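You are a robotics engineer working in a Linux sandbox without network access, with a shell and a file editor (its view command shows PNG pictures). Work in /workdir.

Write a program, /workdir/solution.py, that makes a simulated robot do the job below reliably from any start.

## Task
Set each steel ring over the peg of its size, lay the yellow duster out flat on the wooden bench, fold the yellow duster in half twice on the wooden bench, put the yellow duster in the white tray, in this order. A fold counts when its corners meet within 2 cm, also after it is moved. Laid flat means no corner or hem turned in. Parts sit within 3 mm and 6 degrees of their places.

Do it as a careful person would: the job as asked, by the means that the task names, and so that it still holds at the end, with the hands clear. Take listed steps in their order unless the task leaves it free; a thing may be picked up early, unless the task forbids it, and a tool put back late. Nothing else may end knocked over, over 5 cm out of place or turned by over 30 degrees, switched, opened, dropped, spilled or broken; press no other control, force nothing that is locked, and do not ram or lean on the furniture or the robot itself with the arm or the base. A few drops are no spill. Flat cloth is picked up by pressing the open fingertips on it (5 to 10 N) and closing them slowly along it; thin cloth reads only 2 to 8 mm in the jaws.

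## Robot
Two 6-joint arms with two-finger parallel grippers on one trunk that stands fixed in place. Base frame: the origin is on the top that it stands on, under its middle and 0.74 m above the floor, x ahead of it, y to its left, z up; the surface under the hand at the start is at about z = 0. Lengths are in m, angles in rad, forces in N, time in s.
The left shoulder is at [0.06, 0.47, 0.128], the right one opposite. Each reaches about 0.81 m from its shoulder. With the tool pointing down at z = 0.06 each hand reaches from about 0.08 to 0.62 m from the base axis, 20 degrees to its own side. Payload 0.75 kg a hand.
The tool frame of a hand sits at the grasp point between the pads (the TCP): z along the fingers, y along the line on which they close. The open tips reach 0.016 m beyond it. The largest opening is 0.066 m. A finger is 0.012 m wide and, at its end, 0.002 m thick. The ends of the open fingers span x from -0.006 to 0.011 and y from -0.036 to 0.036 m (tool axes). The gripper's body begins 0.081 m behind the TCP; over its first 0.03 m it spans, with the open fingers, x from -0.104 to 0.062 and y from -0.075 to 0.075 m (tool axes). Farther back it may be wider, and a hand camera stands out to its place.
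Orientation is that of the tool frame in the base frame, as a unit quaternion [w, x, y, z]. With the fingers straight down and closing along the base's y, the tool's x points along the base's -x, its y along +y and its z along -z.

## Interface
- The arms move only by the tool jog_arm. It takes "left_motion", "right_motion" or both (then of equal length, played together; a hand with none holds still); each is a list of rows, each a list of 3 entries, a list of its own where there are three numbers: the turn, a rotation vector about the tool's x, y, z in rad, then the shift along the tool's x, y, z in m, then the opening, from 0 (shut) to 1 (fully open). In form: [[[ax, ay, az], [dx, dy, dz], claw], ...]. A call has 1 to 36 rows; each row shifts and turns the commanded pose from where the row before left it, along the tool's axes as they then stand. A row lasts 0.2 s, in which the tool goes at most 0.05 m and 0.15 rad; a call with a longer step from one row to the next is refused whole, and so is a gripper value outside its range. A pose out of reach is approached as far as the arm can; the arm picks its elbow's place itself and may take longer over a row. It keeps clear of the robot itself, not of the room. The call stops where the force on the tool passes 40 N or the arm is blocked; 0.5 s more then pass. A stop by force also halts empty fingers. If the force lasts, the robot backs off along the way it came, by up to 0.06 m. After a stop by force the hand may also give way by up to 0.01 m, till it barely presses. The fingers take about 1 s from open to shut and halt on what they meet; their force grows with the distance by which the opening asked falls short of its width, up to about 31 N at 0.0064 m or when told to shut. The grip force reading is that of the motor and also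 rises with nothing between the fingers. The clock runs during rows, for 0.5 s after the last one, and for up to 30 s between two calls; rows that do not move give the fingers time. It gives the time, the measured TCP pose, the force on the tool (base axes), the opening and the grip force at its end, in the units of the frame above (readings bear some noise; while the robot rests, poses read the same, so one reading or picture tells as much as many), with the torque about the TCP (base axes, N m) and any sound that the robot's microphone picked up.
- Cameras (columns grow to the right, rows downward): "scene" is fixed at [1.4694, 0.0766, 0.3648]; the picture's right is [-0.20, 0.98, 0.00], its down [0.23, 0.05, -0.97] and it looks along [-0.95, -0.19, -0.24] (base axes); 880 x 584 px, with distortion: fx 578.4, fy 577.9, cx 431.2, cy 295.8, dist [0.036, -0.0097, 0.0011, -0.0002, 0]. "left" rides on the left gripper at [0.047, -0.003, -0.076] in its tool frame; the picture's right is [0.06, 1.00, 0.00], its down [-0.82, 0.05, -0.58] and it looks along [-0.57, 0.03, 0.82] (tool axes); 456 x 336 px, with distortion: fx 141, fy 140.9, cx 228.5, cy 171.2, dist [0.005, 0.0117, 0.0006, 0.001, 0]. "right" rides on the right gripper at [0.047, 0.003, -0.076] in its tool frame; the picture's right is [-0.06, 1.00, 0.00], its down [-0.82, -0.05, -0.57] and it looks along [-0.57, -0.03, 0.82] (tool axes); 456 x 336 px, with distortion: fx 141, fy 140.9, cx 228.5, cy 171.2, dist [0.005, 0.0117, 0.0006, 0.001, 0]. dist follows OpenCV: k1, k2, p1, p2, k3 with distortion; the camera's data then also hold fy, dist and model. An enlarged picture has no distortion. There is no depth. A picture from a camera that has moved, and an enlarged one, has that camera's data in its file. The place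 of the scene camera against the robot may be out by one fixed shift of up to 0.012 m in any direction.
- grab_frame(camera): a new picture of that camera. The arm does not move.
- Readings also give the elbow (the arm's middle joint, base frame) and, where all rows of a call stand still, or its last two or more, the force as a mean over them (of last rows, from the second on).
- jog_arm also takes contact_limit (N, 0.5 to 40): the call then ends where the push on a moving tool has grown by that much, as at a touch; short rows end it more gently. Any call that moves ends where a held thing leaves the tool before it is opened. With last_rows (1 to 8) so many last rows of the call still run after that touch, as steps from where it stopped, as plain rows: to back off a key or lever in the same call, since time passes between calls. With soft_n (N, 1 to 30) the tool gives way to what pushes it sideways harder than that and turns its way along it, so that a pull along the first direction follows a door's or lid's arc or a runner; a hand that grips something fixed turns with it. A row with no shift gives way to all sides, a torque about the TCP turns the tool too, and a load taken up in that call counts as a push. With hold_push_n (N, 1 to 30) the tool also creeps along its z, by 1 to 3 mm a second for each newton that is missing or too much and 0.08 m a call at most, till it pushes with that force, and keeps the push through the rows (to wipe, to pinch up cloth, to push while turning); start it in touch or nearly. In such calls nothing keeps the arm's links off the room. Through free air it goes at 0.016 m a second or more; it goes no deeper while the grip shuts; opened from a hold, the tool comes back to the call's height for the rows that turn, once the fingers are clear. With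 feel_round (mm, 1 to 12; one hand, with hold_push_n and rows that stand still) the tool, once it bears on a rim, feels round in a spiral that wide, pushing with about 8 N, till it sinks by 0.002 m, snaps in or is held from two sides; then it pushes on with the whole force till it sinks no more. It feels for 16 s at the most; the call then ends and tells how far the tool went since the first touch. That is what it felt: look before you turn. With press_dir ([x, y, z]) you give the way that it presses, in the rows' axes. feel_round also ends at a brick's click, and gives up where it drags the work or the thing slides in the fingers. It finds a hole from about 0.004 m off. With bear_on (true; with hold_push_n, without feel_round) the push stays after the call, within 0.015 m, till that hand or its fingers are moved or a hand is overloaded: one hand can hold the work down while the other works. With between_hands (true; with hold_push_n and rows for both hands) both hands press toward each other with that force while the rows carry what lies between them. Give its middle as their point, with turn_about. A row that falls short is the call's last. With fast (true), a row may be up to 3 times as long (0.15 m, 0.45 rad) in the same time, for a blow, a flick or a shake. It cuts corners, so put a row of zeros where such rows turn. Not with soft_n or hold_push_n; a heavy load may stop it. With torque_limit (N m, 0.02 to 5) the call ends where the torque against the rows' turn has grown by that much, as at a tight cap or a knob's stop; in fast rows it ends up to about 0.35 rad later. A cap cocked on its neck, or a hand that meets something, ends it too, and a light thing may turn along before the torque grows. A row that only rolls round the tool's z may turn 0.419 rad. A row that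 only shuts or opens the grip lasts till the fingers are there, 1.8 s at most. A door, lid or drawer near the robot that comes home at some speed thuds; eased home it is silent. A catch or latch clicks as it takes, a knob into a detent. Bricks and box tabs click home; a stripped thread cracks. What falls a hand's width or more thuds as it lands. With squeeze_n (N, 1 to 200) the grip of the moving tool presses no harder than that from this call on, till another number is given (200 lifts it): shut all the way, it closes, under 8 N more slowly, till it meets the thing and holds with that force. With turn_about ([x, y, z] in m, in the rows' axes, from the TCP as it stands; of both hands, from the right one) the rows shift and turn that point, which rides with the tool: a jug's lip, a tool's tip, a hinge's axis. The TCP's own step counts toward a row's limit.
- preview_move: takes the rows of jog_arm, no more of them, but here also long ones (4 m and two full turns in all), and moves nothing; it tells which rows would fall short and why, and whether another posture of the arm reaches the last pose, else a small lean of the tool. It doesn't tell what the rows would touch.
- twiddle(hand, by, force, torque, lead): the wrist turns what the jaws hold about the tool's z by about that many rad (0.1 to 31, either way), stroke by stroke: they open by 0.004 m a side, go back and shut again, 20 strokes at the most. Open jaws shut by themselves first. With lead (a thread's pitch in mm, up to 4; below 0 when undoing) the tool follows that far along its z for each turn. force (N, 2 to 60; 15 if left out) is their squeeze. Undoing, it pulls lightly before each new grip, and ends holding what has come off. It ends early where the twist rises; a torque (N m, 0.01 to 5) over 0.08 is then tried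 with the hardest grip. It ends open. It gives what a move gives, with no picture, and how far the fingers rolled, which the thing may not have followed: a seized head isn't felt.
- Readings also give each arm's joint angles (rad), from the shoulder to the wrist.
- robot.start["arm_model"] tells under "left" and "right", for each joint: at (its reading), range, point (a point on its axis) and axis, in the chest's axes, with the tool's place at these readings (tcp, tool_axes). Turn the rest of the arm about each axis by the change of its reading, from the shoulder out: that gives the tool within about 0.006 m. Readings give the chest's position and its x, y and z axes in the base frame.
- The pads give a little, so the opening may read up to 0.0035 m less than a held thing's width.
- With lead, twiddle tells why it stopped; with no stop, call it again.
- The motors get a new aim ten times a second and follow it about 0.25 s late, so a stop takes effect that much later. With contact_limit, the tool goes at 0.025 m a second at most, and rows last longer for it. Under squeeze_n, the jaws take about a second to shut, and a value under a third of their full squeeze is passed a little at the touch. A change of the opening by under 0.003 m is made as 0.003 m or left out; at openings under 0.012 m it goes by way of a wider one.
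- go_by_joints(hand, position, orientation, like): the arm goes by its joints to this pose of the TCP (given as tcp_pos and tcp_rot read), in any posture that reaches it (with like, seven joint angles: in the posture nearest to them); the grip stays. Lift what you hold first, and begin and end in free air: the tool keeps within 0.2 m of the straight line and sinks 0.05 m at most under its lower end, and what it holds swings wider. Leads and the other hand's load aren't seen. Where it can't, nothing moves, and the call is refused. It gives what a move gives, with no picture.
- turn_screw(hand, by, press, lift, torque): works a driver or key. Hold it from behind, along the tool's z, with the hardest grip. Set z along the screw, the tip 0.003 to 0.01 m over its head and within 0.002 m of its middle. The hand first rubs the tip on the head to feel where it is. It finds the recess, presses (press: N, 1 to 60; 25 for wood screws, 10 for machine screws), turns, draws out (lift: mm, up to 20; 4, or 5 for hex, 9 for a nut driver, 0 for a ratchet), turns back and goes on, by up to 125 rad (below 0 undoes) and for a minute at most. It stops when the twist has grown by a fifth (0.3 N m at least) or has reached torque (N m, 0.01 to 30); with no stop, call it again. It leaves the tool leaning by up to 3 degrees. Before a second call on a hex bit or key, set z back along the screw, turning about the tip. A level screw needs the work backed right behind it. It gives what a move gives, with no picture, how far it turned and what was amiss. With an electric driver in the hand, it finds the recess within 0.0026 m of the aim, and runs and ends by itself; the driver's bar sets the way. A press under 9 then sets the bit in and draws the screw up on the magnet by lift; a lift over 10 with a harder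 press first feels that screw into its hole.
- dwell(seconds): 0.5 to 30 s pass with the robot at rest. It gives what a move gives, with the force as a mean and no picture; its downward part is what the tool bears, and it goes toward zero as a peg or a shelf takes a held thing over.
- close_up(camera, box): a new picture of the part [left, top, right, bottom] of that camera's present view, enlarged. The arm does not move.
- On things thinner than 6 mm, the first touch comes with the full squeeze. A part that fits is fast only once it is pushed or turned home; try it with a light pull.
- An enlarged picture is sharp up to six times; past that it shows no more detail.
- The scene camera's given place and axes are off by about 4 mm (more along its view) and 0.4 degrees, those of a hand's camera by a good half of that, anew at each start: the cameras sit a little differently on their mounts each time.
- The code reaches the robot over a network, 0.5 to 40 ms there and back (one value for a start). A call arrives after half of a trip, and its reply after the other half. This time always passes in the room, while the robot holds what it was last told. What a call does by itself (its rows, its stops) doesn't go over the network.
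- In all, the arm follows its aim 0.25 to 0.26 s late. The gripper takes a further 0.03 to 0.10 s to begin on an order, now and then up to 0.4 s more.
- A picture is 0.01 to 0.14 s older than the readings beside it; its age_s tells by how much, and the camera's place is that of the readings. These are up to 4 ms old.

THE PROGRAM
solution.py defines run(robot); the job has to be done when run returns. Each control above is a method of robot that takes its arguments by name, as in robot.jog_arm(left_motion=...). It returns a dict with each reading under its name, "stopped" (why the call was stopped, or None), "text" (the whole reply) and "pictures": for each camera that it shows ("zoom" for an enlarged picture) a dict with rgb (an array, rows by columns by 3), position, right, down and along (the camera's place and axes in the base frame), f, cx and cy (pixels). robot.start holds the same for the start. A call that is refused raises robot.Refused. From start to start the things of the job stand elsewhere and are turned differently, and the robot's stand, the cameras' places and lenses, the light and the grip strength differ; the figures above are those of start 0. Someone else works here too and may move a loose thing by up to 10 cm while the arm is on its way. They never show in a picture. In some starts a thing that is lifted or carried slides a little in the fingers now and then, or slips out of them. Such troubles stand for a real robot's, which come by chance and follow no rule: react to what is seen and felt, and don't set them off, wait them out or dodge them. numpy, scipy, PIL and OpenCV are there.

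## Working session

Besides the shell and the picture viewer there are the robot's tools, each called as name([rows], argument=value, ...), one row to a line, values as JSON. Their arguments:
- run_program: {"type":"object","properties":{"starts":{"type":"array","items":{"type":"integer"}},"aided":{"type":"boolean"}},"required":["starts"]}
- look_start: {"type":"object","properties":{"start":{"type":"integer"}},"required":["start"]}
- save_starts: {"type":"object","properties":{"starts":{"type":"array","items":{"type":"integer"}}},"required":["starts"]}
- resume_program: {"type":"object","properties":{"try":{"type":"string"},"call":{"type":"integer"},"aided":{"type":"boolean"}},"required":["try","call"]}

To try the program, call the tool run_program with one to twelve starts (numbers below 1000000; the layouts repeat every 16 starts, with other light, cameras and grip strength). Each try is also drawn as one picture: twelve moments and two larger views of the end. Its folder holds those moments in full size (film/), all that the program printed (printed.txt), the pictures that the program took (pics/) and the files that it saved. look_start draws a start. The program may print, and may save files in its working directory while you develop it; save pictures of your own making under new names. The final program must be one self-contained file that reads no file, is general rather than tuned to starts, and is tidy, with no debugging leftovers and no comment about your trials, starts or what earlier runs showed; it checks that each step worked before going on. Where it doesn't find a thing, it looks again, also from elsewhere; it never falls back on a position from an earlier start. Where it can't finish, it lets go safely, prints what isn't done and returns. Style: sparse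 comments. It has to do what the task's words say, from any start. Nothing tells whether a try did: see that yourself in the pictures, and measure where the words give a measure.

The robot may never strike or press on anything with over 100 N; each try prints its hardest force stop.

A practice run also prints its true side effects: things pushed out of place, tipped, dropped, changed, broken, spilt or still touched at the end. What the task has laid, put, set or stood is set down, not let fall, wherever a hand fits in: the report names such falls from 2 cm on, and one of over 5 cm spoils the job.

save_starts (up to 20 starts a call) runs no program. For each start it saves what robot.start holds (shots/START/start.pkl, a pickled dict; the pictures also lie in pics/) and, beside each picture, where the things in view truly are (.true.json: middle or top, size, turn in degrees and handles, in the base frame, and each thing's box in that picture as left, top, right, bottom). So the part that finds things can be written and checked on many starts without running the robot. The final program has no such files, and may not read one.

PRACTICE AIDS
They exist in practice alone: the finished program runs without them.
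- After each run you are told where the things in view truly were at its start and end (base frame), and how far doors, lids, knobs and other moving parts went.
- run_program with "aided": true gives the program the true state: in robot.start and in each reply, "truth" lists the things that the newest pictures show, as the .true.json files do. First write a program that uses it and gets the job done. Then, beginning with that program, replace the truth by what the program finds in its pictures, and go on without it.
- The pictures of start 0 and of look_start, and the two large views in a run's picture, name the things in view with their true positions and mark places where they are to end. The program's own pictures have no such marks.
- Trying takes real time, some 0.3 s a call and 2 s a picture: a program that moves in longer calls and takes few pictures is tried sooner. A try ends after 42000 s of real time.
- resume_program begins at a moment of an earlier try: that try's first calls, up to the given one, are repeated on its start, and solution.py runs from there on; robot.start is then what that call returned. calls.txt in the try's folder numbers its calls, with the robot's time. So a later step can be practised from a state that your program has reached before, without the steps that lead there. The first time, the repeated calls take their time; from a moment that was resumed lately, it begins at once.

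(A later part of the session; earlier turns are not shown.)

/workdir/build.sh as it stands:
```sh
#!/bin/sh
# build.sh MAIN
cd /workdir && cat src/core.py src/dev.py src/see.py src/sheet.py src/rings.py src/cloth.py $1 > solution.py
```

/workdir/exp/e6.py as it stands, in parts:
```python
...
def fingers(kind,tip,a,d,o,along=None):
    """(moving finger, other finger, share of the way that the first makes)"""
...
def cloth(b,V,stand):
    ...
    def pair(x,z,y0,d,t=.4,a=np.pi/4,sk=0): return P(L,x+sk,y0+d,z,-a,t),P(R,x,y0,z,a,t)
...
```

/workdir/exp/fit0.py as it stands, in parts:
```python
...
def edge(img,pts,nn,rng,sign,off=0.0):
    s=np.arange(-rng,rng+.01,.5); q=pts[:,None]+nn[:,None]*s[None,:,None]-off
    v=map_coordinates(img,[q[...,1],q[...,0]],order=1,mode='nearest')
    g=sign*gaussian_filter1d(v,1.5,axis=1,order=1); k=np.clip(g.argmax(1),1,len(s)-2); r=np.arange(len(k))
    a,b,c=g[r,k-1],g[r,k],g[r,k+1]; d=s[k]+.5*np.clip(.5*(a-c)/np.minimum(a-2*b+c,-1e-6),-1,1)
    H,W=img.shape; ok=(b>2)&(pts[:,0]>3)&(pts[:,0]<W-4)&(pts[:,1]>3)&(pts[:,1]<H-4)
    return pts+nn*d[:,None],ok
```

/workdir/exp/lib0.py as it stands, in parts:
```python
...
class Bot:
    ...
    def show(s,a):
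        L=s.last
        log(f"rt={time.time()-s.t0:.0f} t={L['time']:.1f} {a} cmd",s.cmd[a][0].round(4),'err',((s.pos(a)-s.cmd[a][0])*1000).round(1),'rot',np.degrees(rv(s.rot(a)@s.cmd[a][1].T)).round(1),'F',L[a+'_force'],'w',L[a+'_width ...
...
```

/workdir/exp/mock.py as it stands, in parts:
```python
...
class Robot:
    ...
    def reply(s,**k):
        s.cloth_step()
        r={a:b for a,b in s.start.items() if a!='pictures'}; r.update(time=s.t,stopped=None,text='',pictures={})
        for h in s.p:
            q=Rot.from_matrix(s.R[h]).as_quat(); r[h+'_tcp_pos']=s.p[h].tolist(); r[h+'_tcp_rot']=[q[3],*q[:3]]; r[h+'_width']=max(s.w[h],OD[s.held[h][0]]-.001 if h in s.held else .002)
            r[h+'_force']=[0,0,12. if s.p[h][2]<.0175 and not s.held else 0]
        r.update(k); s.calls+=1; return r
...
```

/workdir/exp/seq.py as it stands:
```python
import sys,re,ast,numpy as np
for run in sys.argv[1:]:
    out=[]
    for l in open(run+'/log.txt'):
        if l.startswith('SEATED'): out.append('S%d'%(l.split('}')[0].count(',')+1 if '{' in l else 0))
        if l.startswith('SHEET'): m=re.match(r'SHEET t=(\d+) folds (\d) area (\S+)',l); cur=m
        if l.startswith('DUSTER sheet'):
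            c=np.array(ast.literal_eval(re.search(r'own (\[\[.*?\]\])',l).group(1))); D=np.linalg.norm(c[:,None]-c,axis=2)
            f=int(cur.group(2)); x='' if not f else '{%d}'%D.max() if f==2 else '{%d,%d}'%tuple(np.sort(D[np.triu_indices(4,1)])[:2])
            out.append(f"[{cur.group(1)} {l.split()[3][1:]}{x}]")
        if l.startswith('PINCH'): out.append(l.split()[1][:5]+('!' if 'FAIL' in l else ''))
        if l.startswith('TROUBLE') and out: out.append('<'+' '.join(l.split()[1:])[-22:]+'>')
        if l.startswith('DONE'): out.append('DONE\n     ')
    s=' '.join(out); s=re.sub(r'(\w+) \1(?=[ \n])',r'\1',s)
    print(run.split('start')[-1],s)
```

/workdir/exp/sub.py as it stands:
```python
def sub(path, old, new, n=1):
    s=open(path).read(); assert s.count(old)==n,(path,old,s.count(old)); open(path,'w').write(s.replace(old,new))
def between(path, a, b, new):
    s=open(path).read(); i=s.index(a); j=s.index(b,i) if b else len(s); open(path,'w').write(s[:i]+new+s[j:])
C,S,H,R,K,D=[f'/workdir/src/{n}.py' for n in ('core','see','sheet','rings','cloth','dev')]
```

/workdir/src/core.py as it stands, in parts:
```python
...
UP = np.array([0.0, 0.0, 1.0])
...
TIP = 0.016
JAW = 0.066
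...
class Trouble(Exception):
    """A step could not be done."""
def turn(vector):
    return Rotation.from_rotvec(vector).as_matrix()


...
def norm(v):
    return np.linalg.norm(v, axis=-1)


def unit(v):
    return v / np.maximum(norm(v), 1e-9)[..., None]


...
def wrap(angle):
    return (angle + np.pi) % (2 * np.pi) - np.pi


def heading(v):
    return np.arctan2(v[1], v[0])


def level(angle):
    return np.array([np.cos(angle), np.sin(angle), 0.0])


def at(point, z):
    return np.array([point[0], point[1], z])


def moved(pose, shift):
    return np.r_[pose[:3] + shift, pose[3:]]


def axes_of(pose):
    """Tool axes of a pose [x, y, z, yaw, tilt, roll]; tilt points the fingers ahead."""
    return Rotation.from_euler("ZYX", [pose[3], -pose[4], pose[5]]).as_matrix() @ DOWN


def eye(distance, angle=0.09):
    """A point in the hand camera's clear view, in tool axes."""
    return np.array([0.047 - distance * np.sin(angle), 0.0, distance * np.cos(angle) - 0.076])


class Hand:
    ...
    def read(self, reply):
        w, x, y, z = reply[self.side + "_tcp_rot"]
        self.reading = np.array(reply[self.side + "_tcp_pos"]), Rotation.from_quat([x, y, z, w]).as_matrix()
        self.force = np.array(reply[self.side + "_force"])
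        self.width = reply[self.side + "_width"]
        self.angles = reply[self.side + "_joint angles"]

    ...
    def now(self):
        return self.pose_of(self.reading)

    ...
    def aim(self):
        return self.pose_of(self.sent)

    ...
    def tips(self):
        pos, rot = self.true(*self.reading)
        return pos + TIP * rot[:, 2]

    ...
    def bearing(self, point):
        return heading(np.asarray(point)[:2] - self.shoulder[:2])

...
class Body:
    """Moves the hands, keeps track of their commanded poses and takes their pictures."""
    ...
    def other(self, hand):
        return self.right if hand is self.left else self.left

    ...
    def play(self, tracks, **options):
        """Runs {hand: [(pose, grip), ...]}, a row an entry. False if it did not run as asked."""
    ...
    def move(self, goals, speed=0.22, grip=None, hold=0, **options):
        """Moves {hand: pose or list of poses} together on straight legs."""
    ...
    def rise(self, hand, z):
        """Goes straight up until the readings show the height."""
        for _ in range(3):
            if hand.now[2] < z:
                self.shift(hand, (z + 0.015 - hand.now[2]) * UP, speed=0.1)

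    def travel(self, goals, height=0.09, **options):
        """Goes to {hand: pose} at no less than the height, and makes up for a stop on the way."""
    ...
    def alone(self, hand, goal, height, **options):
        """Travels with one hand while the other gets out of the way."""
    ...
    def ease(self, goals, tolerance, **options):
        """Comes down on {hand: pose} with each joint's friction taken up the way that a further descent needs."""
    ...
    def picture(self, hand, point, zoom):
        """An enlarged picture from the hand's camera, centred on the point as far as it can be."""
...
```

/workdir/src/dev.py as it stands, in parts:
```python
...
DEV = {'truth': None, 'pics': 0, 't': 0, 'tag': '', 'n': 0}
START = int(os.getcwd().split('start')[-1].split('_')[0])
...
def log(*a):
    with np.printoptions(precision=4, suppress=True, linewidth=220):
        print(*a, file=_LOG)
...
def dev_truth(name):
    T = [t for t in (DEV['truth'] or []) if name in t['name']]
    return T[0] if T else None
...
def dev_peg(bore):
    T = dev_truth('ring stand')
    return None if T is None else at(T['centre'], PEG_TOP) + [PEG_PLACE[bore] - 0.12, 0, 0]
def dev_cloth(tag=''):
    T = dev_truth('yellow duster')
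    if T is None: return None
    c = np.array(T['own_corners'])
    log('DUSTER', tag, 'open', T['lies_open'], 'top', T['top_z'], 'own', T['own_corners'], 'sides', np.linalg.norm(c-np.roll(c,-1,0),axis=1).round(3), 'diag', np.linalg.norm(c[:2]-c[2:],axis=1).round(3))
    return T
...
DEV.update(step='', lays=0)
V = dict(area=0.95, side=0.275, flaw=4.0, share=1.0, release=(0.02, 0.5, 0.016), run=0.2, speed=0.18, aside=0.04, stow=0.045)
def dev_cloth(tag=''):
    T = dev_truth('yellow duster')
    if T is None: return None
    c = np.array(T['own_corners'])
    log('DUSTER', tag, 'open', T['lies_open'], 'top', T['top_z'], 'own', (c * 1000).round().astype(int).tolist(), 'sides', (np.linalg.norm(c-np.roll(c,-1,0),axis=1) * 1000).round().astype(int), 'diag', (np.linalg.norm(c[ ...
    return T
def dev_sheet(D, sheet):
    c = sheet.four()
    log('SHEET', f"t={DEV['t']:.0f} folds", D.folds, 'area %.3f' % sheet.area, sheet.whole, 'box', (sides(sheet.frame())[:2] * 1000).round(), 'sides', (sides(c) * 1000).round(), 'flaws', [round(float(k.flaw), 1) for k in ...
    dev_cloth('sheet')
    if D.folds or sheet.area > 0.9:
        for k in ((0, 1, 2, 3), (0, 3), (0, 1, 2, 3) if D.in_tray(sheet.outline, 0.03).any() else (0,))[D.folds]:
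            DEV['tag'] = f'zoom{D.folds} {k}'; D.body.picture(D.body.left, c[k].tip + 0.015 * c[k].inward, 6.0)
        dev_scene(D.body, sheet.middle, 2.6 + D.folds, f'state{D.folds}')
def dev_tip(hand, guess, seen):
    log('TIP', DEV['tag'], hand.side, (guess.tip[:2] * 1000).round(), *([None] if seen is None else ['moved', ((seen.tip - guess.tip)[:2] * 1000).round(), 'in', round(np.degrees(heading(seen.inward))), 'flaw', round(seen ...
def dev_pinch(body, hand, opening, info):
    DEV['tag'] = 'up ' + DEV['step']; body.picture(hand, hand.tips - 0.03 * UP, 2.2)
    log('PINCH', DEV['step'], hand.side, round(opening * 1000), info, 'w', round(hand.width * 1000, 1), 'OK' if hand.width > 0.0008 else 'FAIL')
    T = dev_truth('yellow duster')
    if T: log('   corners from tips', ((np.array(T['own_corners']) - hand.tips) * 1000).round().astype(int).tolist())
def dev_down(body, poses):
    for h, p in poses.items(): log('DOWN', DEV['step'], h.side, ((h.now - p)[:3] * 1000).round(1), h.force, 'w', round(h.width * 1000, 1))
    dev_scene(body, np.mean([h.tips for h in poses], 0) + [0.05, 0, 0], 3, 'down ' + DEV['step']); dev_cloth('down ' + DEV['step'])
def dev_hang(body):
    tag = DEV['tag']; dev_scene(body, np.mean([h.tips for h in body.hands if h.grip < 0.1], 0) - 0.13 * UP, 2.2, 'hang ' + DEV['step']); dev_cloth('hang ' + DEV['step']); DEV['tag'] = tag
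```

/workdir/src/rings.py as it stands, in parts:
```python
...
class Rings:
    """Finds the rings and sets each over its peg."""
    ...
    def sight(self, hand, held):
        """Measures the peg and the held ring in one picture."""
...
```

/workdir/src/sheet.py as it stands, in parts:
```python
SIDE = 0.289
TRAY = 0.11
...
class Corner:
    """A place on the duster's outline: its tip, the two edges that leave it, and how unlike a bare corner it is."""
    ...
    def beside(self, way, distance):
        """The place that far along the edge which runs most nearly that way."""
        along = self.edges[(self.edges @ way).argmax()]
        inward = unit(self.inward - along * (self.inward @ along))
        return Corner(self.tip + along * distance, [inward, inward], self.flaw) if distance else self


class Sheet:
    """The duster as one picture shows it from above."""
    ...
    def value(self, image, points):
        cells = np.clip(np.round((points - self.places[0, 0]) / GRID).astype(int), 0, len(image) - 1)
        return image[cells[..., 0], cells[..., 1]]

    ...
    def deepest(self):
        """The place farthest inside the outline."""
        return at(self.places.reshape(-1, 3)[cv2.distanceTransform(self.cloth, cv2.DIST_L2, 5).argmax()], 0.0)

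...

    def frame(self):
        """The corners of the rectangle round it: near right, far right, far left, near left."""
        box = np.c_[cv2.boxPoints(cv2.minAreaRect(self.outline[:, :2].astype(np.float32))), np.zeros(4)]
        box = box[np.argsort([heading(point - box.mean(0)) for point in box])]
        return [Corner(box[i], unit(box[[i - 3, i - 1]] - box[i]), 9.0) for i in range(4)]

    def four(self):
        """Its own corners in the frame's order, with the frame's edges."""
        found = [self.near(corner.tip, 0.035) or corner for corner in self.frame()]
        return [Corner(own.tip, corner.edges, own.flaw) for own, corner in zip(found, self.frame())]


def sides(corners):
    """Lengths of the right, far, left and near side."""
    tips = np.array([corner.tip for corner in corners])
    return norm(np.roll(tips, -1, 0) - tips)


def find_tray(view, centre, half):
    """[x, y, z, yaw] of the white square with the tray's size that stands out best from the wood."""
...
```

```bash
cd /workdir; cp src/cloth.py src/cloth_v2.py; cat > src/cloth.py <<'E'


NEAR = 0.15
AHEAD, LEFT = level(0.0), level(np.pi / 2)
LOOKOUTS = ((0.3, 0.1), (0.55, 0.1), (0.5, 0.35), (0.4, -0.15))
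# The least opening at which the jaws hold so many layers.
HOLDS = {1: 0.0008, 2: 0.0021, 4: 0.003}


def across(hand, corner, forward):
    """The yaw that closes the jaws along a corner's middle line and points most nearly forward."""
    yaws = heading(corner.inward) + np.array([0.5, -0.5]) * np.pi
    return max(yaws, key=lambda yaw: level(yaw) @ forward - 9 * (abs(wrap(yaw - hand.bearing(corner.tip))) > 2.6))


def tips_at(hand, point, yaw, tilt=0.0, roll=0.0, loose=True):
    """A pose with the lower edge of the fingertips at the point."""
    pose = hand.pose(np.array(point), yaw, tilt, (0.0, 0.0, TIP), 0.006, roll, loose)
    return moved(pose, -axes_of(pose)[:, 0] * np.clip(0.025 * pose[4], -0.005, 0.005))


def over(hand, corner, forward, depth, z=0.0, lean=0.0):
    """A pose with the fingertips that far inside a corner, the outer one lower by the lean, tilted by forward's z."""
    yaw = across(hand, corner, forward)
    roll = lean * np.sign(level(yaw + np.pi / 2) @ corner.inward)
    return tips_at(hand, at(corner.tip + depth * corner.inward, z), yaw, forward[2], roll, loose=z > 0)


def strain(hand, corner, forward):
    """How far the tool has to tilt to pinch a corner."""
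    with suppress(Trouble):
        if norm((corner.tip - hand.shoulder)[:2]) > 0.21:
            return abs(over(hand, corner, forward, 0.01)[4])
    return np.pi


class Duster:
    """Lays the duster flat, folds it twice and puts it in the tray."""

    def __init__(self, body, lane):
        self.body, self.lane = body, lane
        self.spot = np.array([0.46, lane, 0.0])
        self.floor = {hand: 0.001 for hand in body.hands}
        self.depth = {}
        self.folds = 0
        self.smoothed = 0
        self.failures = 0
        self.hung_by = None
        self.tray = None
        self.done = False

    def run(self):
        for _ in range(50):
            try:
                self.step(self.overview())
                self.failures = 0
            except Trouble as trouble:
                self.failures += 1
                pass  # PRINT
                log('TROUBLE', trouble)  # dev
                self.let_go()
            if self.done:
                return

    def step(self, sheet):
        frame, corners = sheet.frame(), sheet.four()
        size, flaws = sides(frame), np.array([corner.flaw for corner in corners])
        dev_sheet(self, sheet)  # dev
        if sheet.area > 0.9 and size.min() > 0.27:
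            self.folds = 0
            curled = (flaws > V['curl'][0]) | [True, False, False, True] if not self.smoothed else flaws > V['curl'][1]
            if curled.any() and self.smoothed < 2 and sheet.area > 0.93:
                self.smoothed += 1
                for index in (3, 2, 0, 1):
                    if curled[index]:
                        self.iron(frame[index])
            elif sheet.area > V['area'] and sides(corners).min() > V['side'] and flaws.max() < V['flaw']:
                self.first_fold(corners)
            else:
                self.spread(sheet)
        elif self.folds == 1 and size[0] < 0.19 and size[1] < 0.33 and sheet.area > 0.42:
            if self.smoothed:
                self.second_fold(corners)
            else:
                self.flatten(frame[1], frame[2], V['flat1'])
        elif self.folds == 2 and size.max() < 0.2 and sheet.area > 0.2:
            if not self.smoothed:
                self.flatten(frame[2], frame[3], (0.5,))
            elif self.in_tray(sheet.outline, 0.005).all():
                self.done = True
            else:
                self.stow(corners)
        else:
            self.spread(sheet)

    def look(self, spot, distance):
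        hand = self.body.left
        pose = hand.pose(spot, -np.pi / 2, 0.0, eye(distance, 0.13), loose=True)
        self.bring(hand, pose, 0.1, grip=JAW, hold=1)
        return self.body.picture(hand, spot, 0.75 / distance)

    def bring(self, hand, pose, height, **options):
        """Travels with one hand; the other gets out of the way unless it holds the duster."""
        if self.body.other(hand).grip:
            self.body.alone(hand, pose, height, **options)
        else:
            self.body.travel({hand: pose}, height, **options)

    def overview(self):
        DEV['tag'] = f'over{self.folds}'  # dev
        for spot in (self.spot, *(at(place, 0.0) for place in LOOKOUTS)):
            with suppress(Trouble):
                for distance in ((0.5, 0.44, 0.32)[self.folds], 0.5, 0.53):
                    sheet = Sheet(self.look(spot, distance), spot, 0.3, 0.002 + 0.002 * self.folds)
                    spot = self.spot = sheet.middle
                    if sheet.whole:
                        break
                return sheet
        raise Trouble("the duster is not to be seen")

    def follow(self, legs, **options):
        """Moves the hands that hold the duster along a list of {hand: pose}."""
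        if not self.body.move({hand: [leg[hand] for leg in legs] for hand in legs[0]}, **options):
            raise Trouble("the duster slipped or an arm was held up")

    def let_go(self):
        """Clears the empty hands away, lowers what the others hold and opens them."""
        body = self.body
        holding = [hand for hand in body.hands if hand.grip < 0.1]
        middle = np.mean([hand.tips for hand in holding or body.hands], 0)
        if holding and middle[2] > 0.075:
            with suppress(Trouble):
                for hand in set(body.hands) - set(holding):
                    body.travel({hand: hand.rest})
            shift = at(np.clip(middle[:2] - [0.7 * middle[2], 0], [0.2, self.lane - 0.1], [0.42, self.lane + 0.15]) - middle[:2], 0.0)
            with suppress(Trouble):
                self.follow([{hand: tips_at(hand, at(hand.tips + shift, 0.04), *hand.aim[3:5]) for hand in holding}])
            self.spot = at(middle + shift, 0.0) + 0.08 * AHEAD
        with suppress(Trouble):
            if holding:
                body.move({hand: hand.aim for hand in holding}, grip=0.03)
            for hand in body.hands:
                body.rise(hand, 0.08)
            if body.right.aim[1] > -0.3:
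                body.travel({body.right: body.right.rest}, grip=JAW)

    def take(self, corners, forward, opening=0.033, layers=1, aside=0.0):
        """Looks closely at {hand: corner} and pinches each, or the place that far along its edge."""
        body, seen, places = self.body, dict(corners), {}
        for attempt in range(3):
            looks = {}
            for hand, corner in corners.items():
                place = corner.beside(forward[hand], aside)
                centre = (place.tip + corner.tip) / 2 + 0.015 * place.inward
                looks[hand] = centre, hand.pose(centre, across(hand, place, forward[hand]), spot=eye(0.19 + aside, 0.17 + aside), loose=True)
            body.travel({hand: pose for hand, (centre, pose) in looks.items()}, grip=JAW, hold=1)
            for hand, corner in corners.items():
                DEV['tag'] = f"take {DEV['step']}"  # dev
                sheet = Sheet(body.picture(hand, looks[hand][0], 2.0), corner.beside(forward[hand], aside).tip, 0.12, 0.0015 * layers)
                close = sheet.near(corner.tip, 0.045)
                if close is None:
                    raise Trouble("a corner of the duster is not where it was")
                dev_tip(hand, corner, close)  # dev
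                seen[hand] = Corner(close.tip, corner.edges if self.folds or forward[hand][2] else close.edges)
                places[hand] = sheet.beside(seen[hand], forward[hand], aside)
                log('   place', (places[hand].tip - seen[hand].beside(forward[hand], aside).tip) * 1000, np.degrees(heading(places[hand].inward)).round())  # dev
            step = 0.0013 if layers == 1 else 0.0005 * layers + V['step'] + (0.0, -0.0006, 0.0007)[attempt]
            self.pinch({hand: places[hand] for hand in corners}, forward, opening, layers, step, 6.5 + 1.5 * attempt)
            corners = {hand: seen[hand] for hand in corners if hand.width < HOLDS[layers]}
            if not corners or (attempt == 2 and layers > 1 and body.left.width > HOLDS[layers // 2]):
                return seen
            if layers > 1:
                self.set_down(places, forward, 0.001 * layers)
            opening += 0.004
        body.move({hand: hand.aim for hand in corners}, grip=0.03)
        raise Trouble("the duster cannot be pinched there")

    def press(self, poses, opening, layers, push):
        """Sets the open fingertips down at {hand: pose} until they push that hard."""
        body = self.body
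        body.ease({hand: moved(pose, (0.008 + 0.003 * layers) * UP) for hand, pose in poses.items()}, 0.003, grip=opening)
        body.move({hand: moved(hand.aim, (pose[2] + 0.001 * layers + self.floor[hand] - hand.now[2]) * UP)
                   for hand, pose in poses.items()}, speed=0.04)
        for _ in range(6):
            light = [hand for hand in poses if hand.force[2] < push]
            if light:
                body.move({hand: moved(hand.aim, -(push + 2.0 - max(2.0, hand.force[2])) / 2700 * UP) for hand in light})
        DEV['info'] = {hand: f'off {((hand.now - pose)[:3] * 1000).round(1)} roll {(hand.now - pose)[5] * 1000:.0f}/{pose[5] * 1000:.0f} tilt {pose[4]:.2f} F {hand.force[2]}' for hand, pose in poses.items()}  # dev

    def stroke(self, paths, openings):
        """Works the jaws slowly while the hands, from where they press, move as {hand: poses} do."""
        tracks = {hand: [(hand.aim + pose - path[0], opening / JAW) for pose, opening in zip(path, openings)]
                  for hand, path in paths.items()}
        if not self.body.play({hand: track[1:] + 2 * track[-1:] for hand, track in tracks.items()}):
            self.body.move({hand: hand.aim for hand in paths}, grip=openings[-1])

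    def pinch(self, corners, forward, opening, layers, step, push):
        """Pins the duster with one finger, pushes its edge up with the other, which stands a step lower, and lifts."""
        gap = 0.004 + 0.0005 * (layers - 1)
        openings = np.linspace(opening, 0.0, int(opening / 0.006) + 2)
        paths = {hand: [over(hand, corner, forward[hand], opening - gap - width / 2, lean=step / max(width, 0.028)) for width in openings]
                 for hand, corner in corners.items()}
        self.press({hand: path[0] for hand, path in paths.items()}, opening, layers, push)
        for hand, path in paths.items():
            self.depth[hand] = 0.65 * opening
            if layers == 1:
                self.floor[hand] = np.clip(hand.now[2] - path[0][2] - 0.0003, self.floor[hand] - 0.006, self.floor[hand] + 0.002)
        self.stroke(paths, openings)
        self.body.move({hand: [moved(hand.aim, 0.016 * UP + 0.004 * corner.inward), moved(hand.aim, 0.05 * UP + 0.025 * corner.inward)]
                        for hand, corner in corners.items()}, speed=0.1)
        for hand in paths: dev_pinch(self.body, hand, opening, f'step {step * 1000:.1f} ' + DEV['info'][hand])  # dev

    def gather(self, hand, point, yaw, opening):
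        """Pinches up what lies under the open fingers."""
        pose = tips_at(hand, point, yaw, loose=False)
        self.body.alone(hand, moved(pose, 0.06 * UP), 0.1)
        self.press({hand: pose}, opening, 4, 8.0)
        self.stroke({hand: [pose] * 11}, np.linspace(opening, 0.0, 11))
        self.body.shift(hand, 0.06 * UP, speed=0.08)
        dev_pinch(self.body, hand, opening, DEV['info'][hand])  # dev
        if hand.width < HOLDS[1]:
            raise Trouble("the duster cannot be pinched there")

    def set_down(self, corners, forward, z, wipe=0.0):
        """Brings what the hands hold low over {hand: corner} and leaves it there."""
        body, lift = self.body, V['lift']
        poses = {hand: over(hand, corner, forward[hand], self.depth[hand] + 0.55 * lift, z + lift + self.floor[hand])
                 for hand, corner in corners.items()}
        self.follow([{hand: moved(pose, 0.012 * UP) for hand, pose in poses.items()}], speed=0.12)
        self.follow([{hand: moved(pose, (hand.aim - hand.now)[:3]) for hand, pose in poses.items()}], speed=0.08)
        dev_down(body, poses)  # dev
        body.move({hand: hand.aim for hand in poses}, grip=0.017 + max(hand.width for hand in poses))
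        body.move({hand: [moved(hand.aim, rise * UP - share * wipe * corner.inward) for share, rise in ((1, 0.004), (1.3, 0.05))]
                   for hand, corner in corners.items()}, speed=0.08)

    def iron(self, corner):
        """Pins the duster with one finger and skims the other out over a corner."""
        DEV['step'] = 'iron'  # dev
        hand = min(self.body.hands, key=lambda hand: strain(hand, corner, level(hand.bearing(corner.tip))) - 0.1 * hand.sign)
        openings = np.linspace(0.012, JAW, 8)
        path = [over(hand, corner, level(hand.bearing(corner.tip)), V['pin'] - width / 2, lean=-V['skim']) for width in openings]
        self.bring(hand, moved(path[0], 0.04 * UP), 0.07, grip=openings[0])
        self.press({hand: path[0]}, openings[0], 1, 5.0)
        self.stroke({hand: path}, openings)
        log('IRON', hand.side, (corner.tip[:2] * 1000).round(), DEV['info'][hand], hand.force)  # dev
        self.body.shift(hand, 0.05 * UP, speed=0.1)

    def flatten(self, first, last, shares):
        """Presses the fold between two corners flat."""
        DEV['step'] = 'flatten'  # dev
        hand, along = self.body.left, unit(last.tip - first.tip)
        self.smoothed += 1
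        for share in shares:
            inward = np.cross(UP, along)
            place = Corner(first.tip + share * (last.tip - first.tip) + V['inset'] * inward, [along, along])
            pose = over(hand, place, level(hand.bearing(place.tip)), 0.0)
            self.bring(hand, moved(pose, 0.04 * UP), 0.05, grip=JAW)
            self.press({hand: pose}, JAW, 4, 8.0)
            log('FLATTEN', (place.tip[:2] * 1000).round(), DEV['info'][hand])  # dev
            self.body.shift(hand, 0.035 * UP, speed=0.1)

    def spread(self, sheet):
        left, right = self.body.hands
        folded, self.folds, self.smoothed = self.folds, 0, 0
        pairs = []
        for ours, theirs in permutations(sheet.corners, 2):
            hem, length = unit(ours.tip - theirs.tip), norm(ours.tip - theirs.tip)
            facing = min((theirs.edges @ hem).max(), (ours.edges @ -hem).max())
            if 0.24 < length < 0.31 and hem[1] > -0.1 and facing > 0.9 and max(ours.flaw, theirs.flaw) < 4.2:
                cost = ours.flaw + theirs.flaw + 100 * max(0.0, SIDE - 0.005 - length) + 2 * (1 - hem[1]) - 1.5 * (ours.tip + theirs.tip)[0]
                if max(strain(left, ours, -hem), strain(right, theirs, hem)) < 0.6:
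                    pairs.append((cost, ours, theirs, hem))
        if pairs and self.failures < 2 and not folded:
            _, ours, theirs, hem = min(pairs, key=lambda pair: pair[0])
            DEV['step'] = 'pair'  # dev
            seen = self.take({left: ours, right: theirs}, {left: -hem, right: hem})
            self.lay_out(norm(seen[left].tip - seen[right].tip))
            return
        hung_by, self.hung_by = self.hung_by, None
        toward = level(left.bearing(sheet.middle))
        corners = [corner for corner in sheet.corners if strain(left, corner, toward) < 0.5 and corner.flaw < 9]
        if not corners or folded or self.failures % 3 == 2 or self.in_tray(sheet.outline, 0.03).any():
            self.shake_out(sheet)
            return

        def cost(corner):
            reach = max(0.0, norm(corner.tip - left.shoulder) - 0.42)
            return corner.flaw + 30 * reach - (15 * norm(corner.tip - sheet.middle) if hung_by is None else 70 * norm(corner.tip - hung_by))

        corner = min(corners, key=cost)
        DEV['step'] = 'first'  # dev
        aside = corner.flaw < 4 and sheet.area > 0.36 and not self.failures
        self.take({left: corner}, {left: toward}, *((0.042, 1, 0.05) if aside else (0.036, 1)))
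        self.trail(left)
        self.open_up()

    def shake_out(self, sheet):
        """Hangs the duster up by its middle, so that a corner comes to show."""
        point = sheet.deepest()
        hand = self.body.left if norm((point - self.body.left.shoulder)[:2]) < 0.62 else self.body.right
        DEV['step'] = 'middle'  # dev
        self.gather(hand, point, hand.bearing(point), 0.055)
        if self.in_tray(sheet.outline, 0.03).any():
            self.follow([{hand: tips_at(hand, at(point, 0.33), hand.aim[3])}])
        self.trail(hand)
        self.let_go()

    def open_up(self):
        """Takes the corner that trails from the left hand, then its neighbour, and lays the duster out."""
        body, (left, right) = self.body, self.body.hands
        DEV['step'], DEV['tag'] = 'trail', 'trail'  # dev
        spot = at(left.tips, 0.0) - 0.32 * LEFT
        body.travel({right: right.pose(spot, np.pi / 2, 0.0, eye(0.33, 0.1), loose=True)}, grip=JAW)
        sheet = Sheet(body.picture(right, spot, 1.8), spot, 0.24)
        dev_cloth('trail')  # dev
        corner = min(sheet.corners, key=lambda corner: corner.flaw - 70 * norm(corner.tip - left.tips), default=None)
        if corner is None or norm(corner.tip - left.tips) < 0.27 or strain(right, corner, level(0.5)) > 0.6:
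            log('SHORT')  # dev
            self.let_go()
            return
        corner = self.take({right: corner}, {right: level(0.5)})[right]
        self.hung_by = None
        width = min(0.375, norm(corner.tip - left.tips) - 0.012)
        yaw = np.clip(right.aim[3], -0.3, 0.8)
        self.drape(width, min(0.26, SIDE ** 2 / (width + 0.03) - 0.011), {left: (-1.2, -1.57), right: (yaw, yaw)})
        body.move({left: left.aim}, grip=0.03)

        DEV['step'], DEV['tag'] = 'apex', 'apex'  # dev
        spot = self.spot = np.array([0.3, self.lane, 0.0])
        sheet = Sheet(self.look(spot, 0.42), spot, 0.25)
        dev_cloth('apex')  # dev
        held = at(right.tips, 0.0)
        corners = [corner for corner in sheet.corners if 0.19 < norm(corner.tip - held) < 0.3 and corner.tip[0] > NEAR + 0.09]
        corner = min(corners, key=lambda corner: corner.flaw - 30 * corner.tip[0], default=None)
        if corner is None:
            raise Trouble("no second corner shows")
        corner = self.take({left: corner}, {left: unit(held - corner.tip)})[left]
        self.lay_out(norm(corner.tip - held) + 0.018)

    def trail(self, hand):
        """Lets the duster hang from one hand and draws it out on the bench, so that a corner trails."""
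        yaw = -hand.sign * np.pi / 2
        start = hand.tips
        path = [((start[0] + 0.27) / 2, start[1], 0.2, 0.3), (0.27, -0.12 * hand.sign, 0.43, 0.9), (0.26, -0.13 * hand.sign, 0.4, 0.9),
                (0.25, 0.02 * hand.sign, 0.34, 0.7), (0.25, 0.2 * hand.sign, 0.19, 0.5), (0.25, 0.38 * hand.sign, 0.04, 0.4)]
        if hand is self.body.right:
            path = path[:3] + [(0.25, 0.0, 0.2, 0.5), (0.25, -0.1, 0.04, 0.3)]
        self.follow([{hand: tips_at(hand, point[:3], yaw, point[3])} for point in path], speed=0.2)
        self.hung_by = at(hand.tips, 0.0)
        self.spot = self.hung_by - 0.13 * hand.sign * LEFT

    def drape(self, width, length, yaws):
        """Hangs the duster between the hands and draws it down on the bench toward the robot."""
        def both(x, z, share, tilt):
            return {hand: tips_at(hand, (x, self.lane + hand.sign * width / 2, z), np.interp(share, (0, 1), yaws[hand]),
                                  tilt * abs(np.sin(yaws[hand][0]))) for hand in yaws}

        knee = NEAR + length - 0.047
        middle = np.mean([hand.tips[0] for hand in yaws])
        self.follow([both((middle + 0.35) / 2, 0.16, 0, 0.3), both(knee + 0.03, length + 0.06, 0, 0.7),
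                     both(knee + 0.17, length + 0.055, 0, 0.9)], hold=1)
        dev_hang(self.body)  # dev
        self.follow([both(knee + 0.18, length + 0.024, 0, 0.9), both(knee, length - 0.037, 0.15, 0.7),
                     both((knee + NEAR) / 2 + 0.01, length / 2, 0.55, 0.4), both(NEAR + 0.025, 0.035, 1, 0.1)], speed=0.15)

    def lay_out(self, hem):
        """Lays the duster out from two corners that were seen that far apart."""
        left, right = self.body.hands
        inset = sum(self.depth.values()) / np.sqrt(2)
        width = min(SIDE - 0.002, hem + 0.055) - inset
        self.drape(width, SIDE - 0.007, {left: (-1.15, -2.3), right: (1.15, 2.3)})
        corners = {hand: Corner((NEAR, self.lane + hand.sign * (width + inset) / 2), [AHEAD, -hand.sign * LEFT]) for hand in (left, right)}
        self.set_down(corners, {left: -LEFT, right: LEFT}, 0.0, V['wipe0'])
        self.spot = np.array([NEAR + SIDE / 2, self.lane, 0.0])
        DEV['lays'] += 1; V.update(dict(area=0.92, side=0.26, flaw=5.5) if DEV['lays'] >= 3 else {})  # dev

    def first_fold(self, corners):
        left, right = self.body.hands
        hem, apart = unit(corners[2].tip - corners[1].tip), V['apart'] * UP
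        DEV['step'] = 'fold1'  # dev
        self.fold({left: corners[2], right: corners[1]}, {left: corners[3], right: corners[0]},
                  {left: apart - hem, right: apart + hem}, 0.033, V['aside'])
        self.spot = np.average([corner.tip for corner in corners], 0, [3, 1, 1, 3])

    def second_fold(self, corners):
        hand = self.body.left
        DEV['step'] = 'fold2'  # dev
        self.fold({hand: corners[3]}, {hand: corners[0]}, {hand: unit(corners[2].tip - corners[3].tip)}, V['second'], V['aside2'])
        self.spot = np.average([corner.tip for corner in corners], 0, [3, 3, 1, 1])

    def fold(self, corners, targets, forward, opening, aside):
        """Takes the hem beside {hand: corner} over to that beside {hand: target}, which it keeps in sight."""
        layers = 2 ** self.folds
        self.take(corners, forward, opening, layers, aside)
        starts = {hand: (hand.tips, hand.aim[3]) for hand in corners}
        ends = {hand: target.beside(forward[hand], aside) for hand, target in targets.items()}

        def arc(share, z):
            poses = {}
            for hand, (start, yaw) in starts.items():
                point = start + (ends[hand].tip + self.depth[hand] * ends[hand].inward - start) * share
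                poses[hand] = tips_at(hand, at(point, z), yaw + wrap(across(hand, ends[hand], forward[hand]) - yaw) * share, forward[hand][2])
            return poses

        for legs, reach in ((((0.2, 0.112), (0.43, 0.135), (0.64, 0.115)), 0.04), (((0.82, 0.075), (0.92, 0.052)), 0.012)):
            self.follow([arc(*leg) for leg in legs], speed=0.14, hold=1)
            for hand, target in targets.items():
                DEV['tag'] = f"mid {DEV['step']}"  # dev
                with suppress(Trouble):
                    view = self.body.picture(hand, (target.tip + ends[hand].tip) / 2, 1.8)
                    sheet = Sheet(view, ends[hand].tip, 0.12, 0.0015 * layers)
                    seen = sheet.near(target.tip, reach)
                    dev_tip(hand, target, seen)  # dev
                    if seen and seen.flaw < 6 and seen.inward @ target.inward > 0.8:
                        targets[hand] = Corner(seen.tip, target.edges)
                        ends[hand] = sheet.beside(targets[hand], forward[hand], aside)
                        log('   end', (ends[hand].tip - targets[hand].beside(forward[hand], aside).tip) * 1000, np.degrees(heading(ends[hand].inward)).round())  # dev
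        self.set_down(ends, forward, 0.002 * layers, V['wipe1'] if layers == 1 else V['wipe2'])
        self.folds, self.smoothed = self.folds + 1, 0

    def in_tray(self, points, margin):
        if self.tray is None:
            return np.zeros(len(points), bool)
        return abs((points - self.tray[:3]) @ turn(self.tray[3] * UP)).max(1) < TRAY + margin

    def see_tray(self):
        DEV['tag'] = 'tray'  # dev
        for place in ((0.55, self.lane + 0.25), (0.45, 0.42), (0.55, 0.1)):
            spot = at(place, 0.0)
            self.tray = find_tray(self.look(spot, 0.42), spot, 0.3)
            if self.tray is not None:
                return
        raise Trouble("the tray is not to be seen")

    def stow(self, corners):
        """Tows the packet by the side where its folds nest along the bench and over the tray's rim."""
        hand, forward = self.body.left, unit(corners[2].tip - corners[3].tip)
        self.see_tray()
        DEV['step'] = 'stow'  # dev
        self.take({hand: corners[3]}, {hand: forward}, V['stow'], 4, SIDE / 4)
        way = level(self.tray[3] + np.pi / 2 * np.round((hand.bearing(self.tray) - self.tray[3]) / (np.pi / 2)))
        path = [hand.tips] + [at(self.tray[:3] + run * way, z + self.floor[hand])
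                              for run, z in ((-0.33, 0.035), (-0.22, 0.04), (-0.15, 0.065), (-0.08, 0.065), (0.035, 0.04))]
        tail, legs = at(hand.tips, 0.0) - 0.08 * np.cross(UP, forward), []
        for first, last in zip(path, path[1:]):
            for point in np.linspace(first, last, int(norm(last - first) / 0.02) + 2)[1:]:
                tail = at(point, 0.0) + 0.08 * unit(tail - at(point, 0.0))
                legs.append({hand: tips_at(hand, point, heading(point - tail) - np.pi / 2)})
        self.follow(legs, speed=0.11)
        self.set_down({hand: Corner(self.tray[:3] + (SIDE / 4 + 0.008) * way, [-way, -way])}, {hand: np.cross(way, UP)}, 0.012, V['wipe2'])
        self.spot = self.tray[:3]
E
python3 - <<'E'
exec(open('/workdir/exp/sub.py').read())
sub(H,'''    def frame(self):''','''    def beside(self, corner, way, distance):
        """The place on the outline that far from a corner, along the edge which runs most nearly that way."""
        place = corner.beside(way, distance)
        along = np.cross(UP, place.inward)
        depths, runs = (self.outline - place.tip) @ place.inward, (self.outline - place.tip) @ along
        near = (abs(runs) < distance - 0.012) & (abs(depths) < 0.02) & (self.value(self.hidden, self.outline) == 0)
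        close = near & (abs(runs) < 0.008)
        if close.sum() < 8:
            return place
        inward = unit(place.inward - np.clip(np.polyfit(runs[near], depths[near], 1)[0], -0.15, 0.15) * along)
        return Corner(place.tip + depths[close].min() * place.inward, [inward, inward], corner.flaw)

    def frame(self):''')
between(D,"V = dict(area","def dev_cloth(tag=''):\n    T = dev_truth('yellow duster')\n    if T is None: return None\n    c = np.array(T['own_corners'])\n    log('DUSTER', tag, 'open', T['lies_open'], 'top', T['top_z'], 'own', (c *","V = {}\n")
sub(D,"D.folds, 'area","D.folds, 'sm', D.smoothed, 'area")
E
sed -i 's/folds (\\d) area/folds (\\d) sm \\d area/' exp/seq.py
cat > exp/m1.py <<'E'


ORDER = [69, 70, 72, 73, 74, 75, 77, 79, 64, 67, 76, 78]
def variant(i):
    V.update(area=0.955, side=0.274, flaw=4.2, curl=(2.8, 3.4), pin=0.068, skim=(0.035, 0.02, 0.06)[i % 3], lift=0.01, wipe0=(0.0, 0.0, 0.0, 0.02)[(i + i // 4) % 4],
             aside=(0.04, 0.052)[i % 2], apart=(0.14, 0.26)[i % 2], wipe1=(0.0, 0.018)[i // 2 % 2], flat1=(0.5, 0.15, 0.85), inset=0.008,
             step=(0.0007, 0.0002)[i // 3 % 2], second=(0.04, 0.046)[i // 6 % 2], aside2=0.068, wipe2=(0.0, 0.018)[i // 4 % 2], stow=0.046)
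    DEV['lays'] = 0; log('V', V)
def run(robot):
    body = Body(robot); DEV['truth'] = robot.start.get('truth'); DEV['limit'] = 120 * 60; i = ORDER.index(START) if START in ORDER else 0
    rings = Rings(body)
    try:
        try: rings.run()
        except Exception: log(traceback.format_exc()); print(traceback.format_exc()[-150:])
        log('SEATED', rings.seated, DEV['t'], 'OFF', None if dev_peg(30) is None or rings.stand is None else rings.stand.place[:3] - dev_peg(30))
        duster = Duster(body, rings.stand.place[1] + 0.385 if rings.stand else 0.085)
        for cycle in range(4):
            variant(i + 7 * cycle); duster.done = False
            if cycle: duster.spread(duster.overview())
            duster.run(); log('DONE', duster.done, DEV['t'])
            if time.time() - _T0 > 95 * 60 or DEV.get('once'): break
    except SystemExit: pass
    except Exception: log(traceback.format_exc()); print(traceback.format_exc()[-150:])
E
./build.sh exp/m1.py; python3 exp/mock.py 5 9
```

```text
5 time 1586 calls 1115 pics 295 cpu 31 rings 6 cloth state 7
9 time 1616 calls 1110 pics 290 cpu 30 rings 6 cloth state 7
```

```bash
cd /workdir; sed -i 's/if h in s.held else .002)/if h in s.held else .0035)/' exp/mock.py; python3 exp/mock.py 5 9; for s in 5 9; do grep -v "^  " /tmp/mock/000_start$s/log.txt | grep -v "^DUSTER\|^MARKS\|^GRASP\|^HELD\|^OVER\|^PLACED\|^TIP" | cut -c1-130 | head -42 | tail -$((s==5?40:14)); done
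```

```text
5 time 344 calls 352 pics 120 cpu 17 rings 6 cloth state 7
9 time 348 calls 347 pics 113 cpu 15 rings 6 cloth state 7
SEATED {8, 12, 16, 20, 24, 30} 124.90000000000012 OFF [0.0018 0.0002 0.    ]
V {'area': 0.955, 'side': 0.274, 'flaw': 4.2, 'curl': (2.8, 3.4), 'pin': 0.068, 'skim': 0.035, 'lift': 0.01, 'wipe0': 0.0, 'aside'
SHEET t=128 folds 0 sm 0 area 0.171 True box [118. 150.] sides [108. 104. 121. 151.] flaws [1.3, 1.7, 4.9, 1.1] all [(548, 52, 1.3
PINCH first left 36 step 1.3 off [ 0. -0.  2.] roll -0/36 tilt 0.00 F 12.0 w 3.5 OK
PINCH trail right 33 step 1.3 off [-0. -0.  2.] roll -0/39 tilt 0.00 F 12.0 w 3.5 OK
PINCH apex left 33 step 1.3 off [ 0.  -0.   0.3] roll 0/-39 tilt 0.00 F 12.0 w 3.5 OK
DOWN apex left [ 0. -0. -0.] [0 0 0] w 3.5
DOWN apex right [ 0. -0.  0.] [0 0 0] w 3.5
SHEET t=193 folds 0 sm 0 area 0.569 True box [210. 286.] sides [210. 288. 210. 286.] flaws [9.0, 1.3, 1.2, 9.0] all [(152, -14, 0.
PINCH pair left 33 step 1.3 off [ 0. -0.  1.] roll 0/-39 tilt 0.00 F 12.0 w 3.5 OK
PINCH pair right 33 step 1.3 off [-0.  -0.   0.3] roll -0/39 tilt 0.00 F 12.0 w 3.5 OK
DOWN pair left [ 0. -0. -0.] [0 0 0] w 3.5
DOWN pair right [ 0. -0.  0.] [0 0 0] w 3.5
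SHEET t=217 folds 0 sm 0 area 1.002 True box [290. 290.] sides [290. 290. 289. 289.] flaws [0.5, 0.5, 0.3, 0.4] all [(152, -59, 0.
IRON left [153. 229.] off [ 0.  -0.  -0.2] roll -0/-35 tilt 0.00 F 12.0 [ 0.  0. 12.]
IRON left [152. -61.] off [ 0.  -0.   1.7] roll 0/-35 tilt 0.00 F 12.0 [ 0.  0. 12.]
SHEET t=239 folds 0 sm 1 area 0.997 True box [290. 289.] sides [290. 289. 289. 287.] flaws [0.5, 0.5, 0.4, 0.4] all [(152, -58, 0.
PINCH fold1 left 33 step 1.3 off [ 0.  -0.  -0.7] roll -0/-39 tilt 0.14 F 12.0 w 3.5 OK
PINCH fold1 right 33 step 1.3 off [-0. -0.  1.] roll -0/39 tilt 0.14 F 12.0 w 3.5 OK
DOWN fold1 left [ 0. -0. -0.] [0 0 0] w 3.5
DOWN fold1 right [ 0. -0.  0.] [0 0 0] w 3.5
SHEET t=259 folds 1 sm 0 area 0.495 True box [146. 288.] sides [146. 285. 143. 289.] flaws [0.3, 0.2, 0.3, 0.6] all [(151, -59, 0.
FLATTEN [290.  85.] off [ 0. -0.  0.] roll 0/0 tilt 0.00 F 12.0
FLATTEN [290. -16.] off [ 0. -0.  0.] roll 0/0 tilt 0.00 F 12.0
FLATTEN [290. 186.] off [ 0. -0.  0.] roll 0/0 tilt 0.00 F 12.0
SHEET t=284 folds 1 sm 1 area 0.497 True box [146. 290.] sides [146. 288. 143. 288.] flaws [0.3, 0.6, 0.3, 0.6] all [(152, -59, 0.
PINCH fold2 left 40 step 1.7 off [ 0. -0.  1.] roll 0/-42 tilt 0.00 F 12.0 w 3.5 OK
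DOWN fold2 left [ 0. -0.  0.] [0 0 0] w 3.5
SHEET t=306 folds 2 sm 0 area 0.241 True box [143. 142.] sides [142. 142. 143. 142.] flaws [0.1, 0.1, 0.3, 0.1] all [(153, -57, 0.
FLATTEN [226.  76.] off [ 0. -0.  0.] roll 0/0 tilt 0.00 F 12.0
SHEET t=314 folds 2 sm 1 area 0.241 True box [143. 143.] sides [142. 142. 143. 143.] flaws [0.1, 0.1, 0.1, 0.6] all [(153, -57, 0.
PINCH stow left 46 step 2.7 off [ 0.  -0.   0.6] roll 0/-59 tilt 0.00 F 12.0 w 3.5 OK
DOWN stow left [0. 0. 0.] [0 0 0] w 3.5
SHEET t=344 folds 2 sm 1 area 0.239 True box [142. 142.] sides [142. 142. 140. 140.] flaws [5.1, 4.6, 4.3, 4.2] all [(521, 278, 5.
DONE True 343.9999999999998
SHEET t=262 folds 1 sm 0 area 0.499 True box [146. 288.] sides [146. 287. 144. 287.] flaws [0.8, 0.3, 0.2, 0.3] all [(149, 41, 0.8
FLATTEN [287. 184.] off [ 0.  -0.   2.4] roll 0/0 tilt 0.00 F 12.0
FLATTEN [287.  83.] off [ 0.  -0.  -0.5] roll 0/0 tilt 0.00 F 12.0
FLATTEN [287. 285.] off [0.  0.  2.4] roll 0/0 tilt 0.00 F 12.0
SHEET t=287 folds 1 sm 1 area 0.496 True box [146. 287.] sides [146. 287. 144. 287.] flaws [0.3, 0.4, 0.3, 0.3] all [(149, 41, 0.3
PINCH fold2 left 40 step 1.7 off [0. 0. 1.] roll 0/-42 tilt 0.00 F 12.0 w 3.5 OK
DOWN fold2 left [ 0. -0.  0.] [0 0 0] w 3.5
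SHEET t=309 folds 2 sm 0 area 0.244 True box [143. 143.] sides [143. 142. 143. 143.] flaws [0.1, 0.1, 0.1, 0.1] all [(150, 41, 0.1
FLATTEN [223. 177.] off [ 0.  -0.   2.4] roll 0/0 tilt 0.00 F 12.0
SHEET t=317 folds 2 sm 1 area 0.245 True box [143. 143.] sides [143. 142. 143. 143.] flaws [0.1, 0.1, 0.1, 0.1] all [(150, 41, 0.1
PINCH stow left 46 step 2.7 off [ 0.  -0.   0.6] roll 0/-59 tilt 0.00 F 12.0 w 3.5 OK
DOWN stow left [-0. -0.  0.] [0 0 0] w 3.5
SHEET t=348 folds 2 sm 1 area 0.241 True box [142. 142.] sides [142. 142. 142. 142.] flaws [4.5, 4.6, 4.6, 4.3] all [(524, 397, 4.
DONE True 347.79999999999956
```

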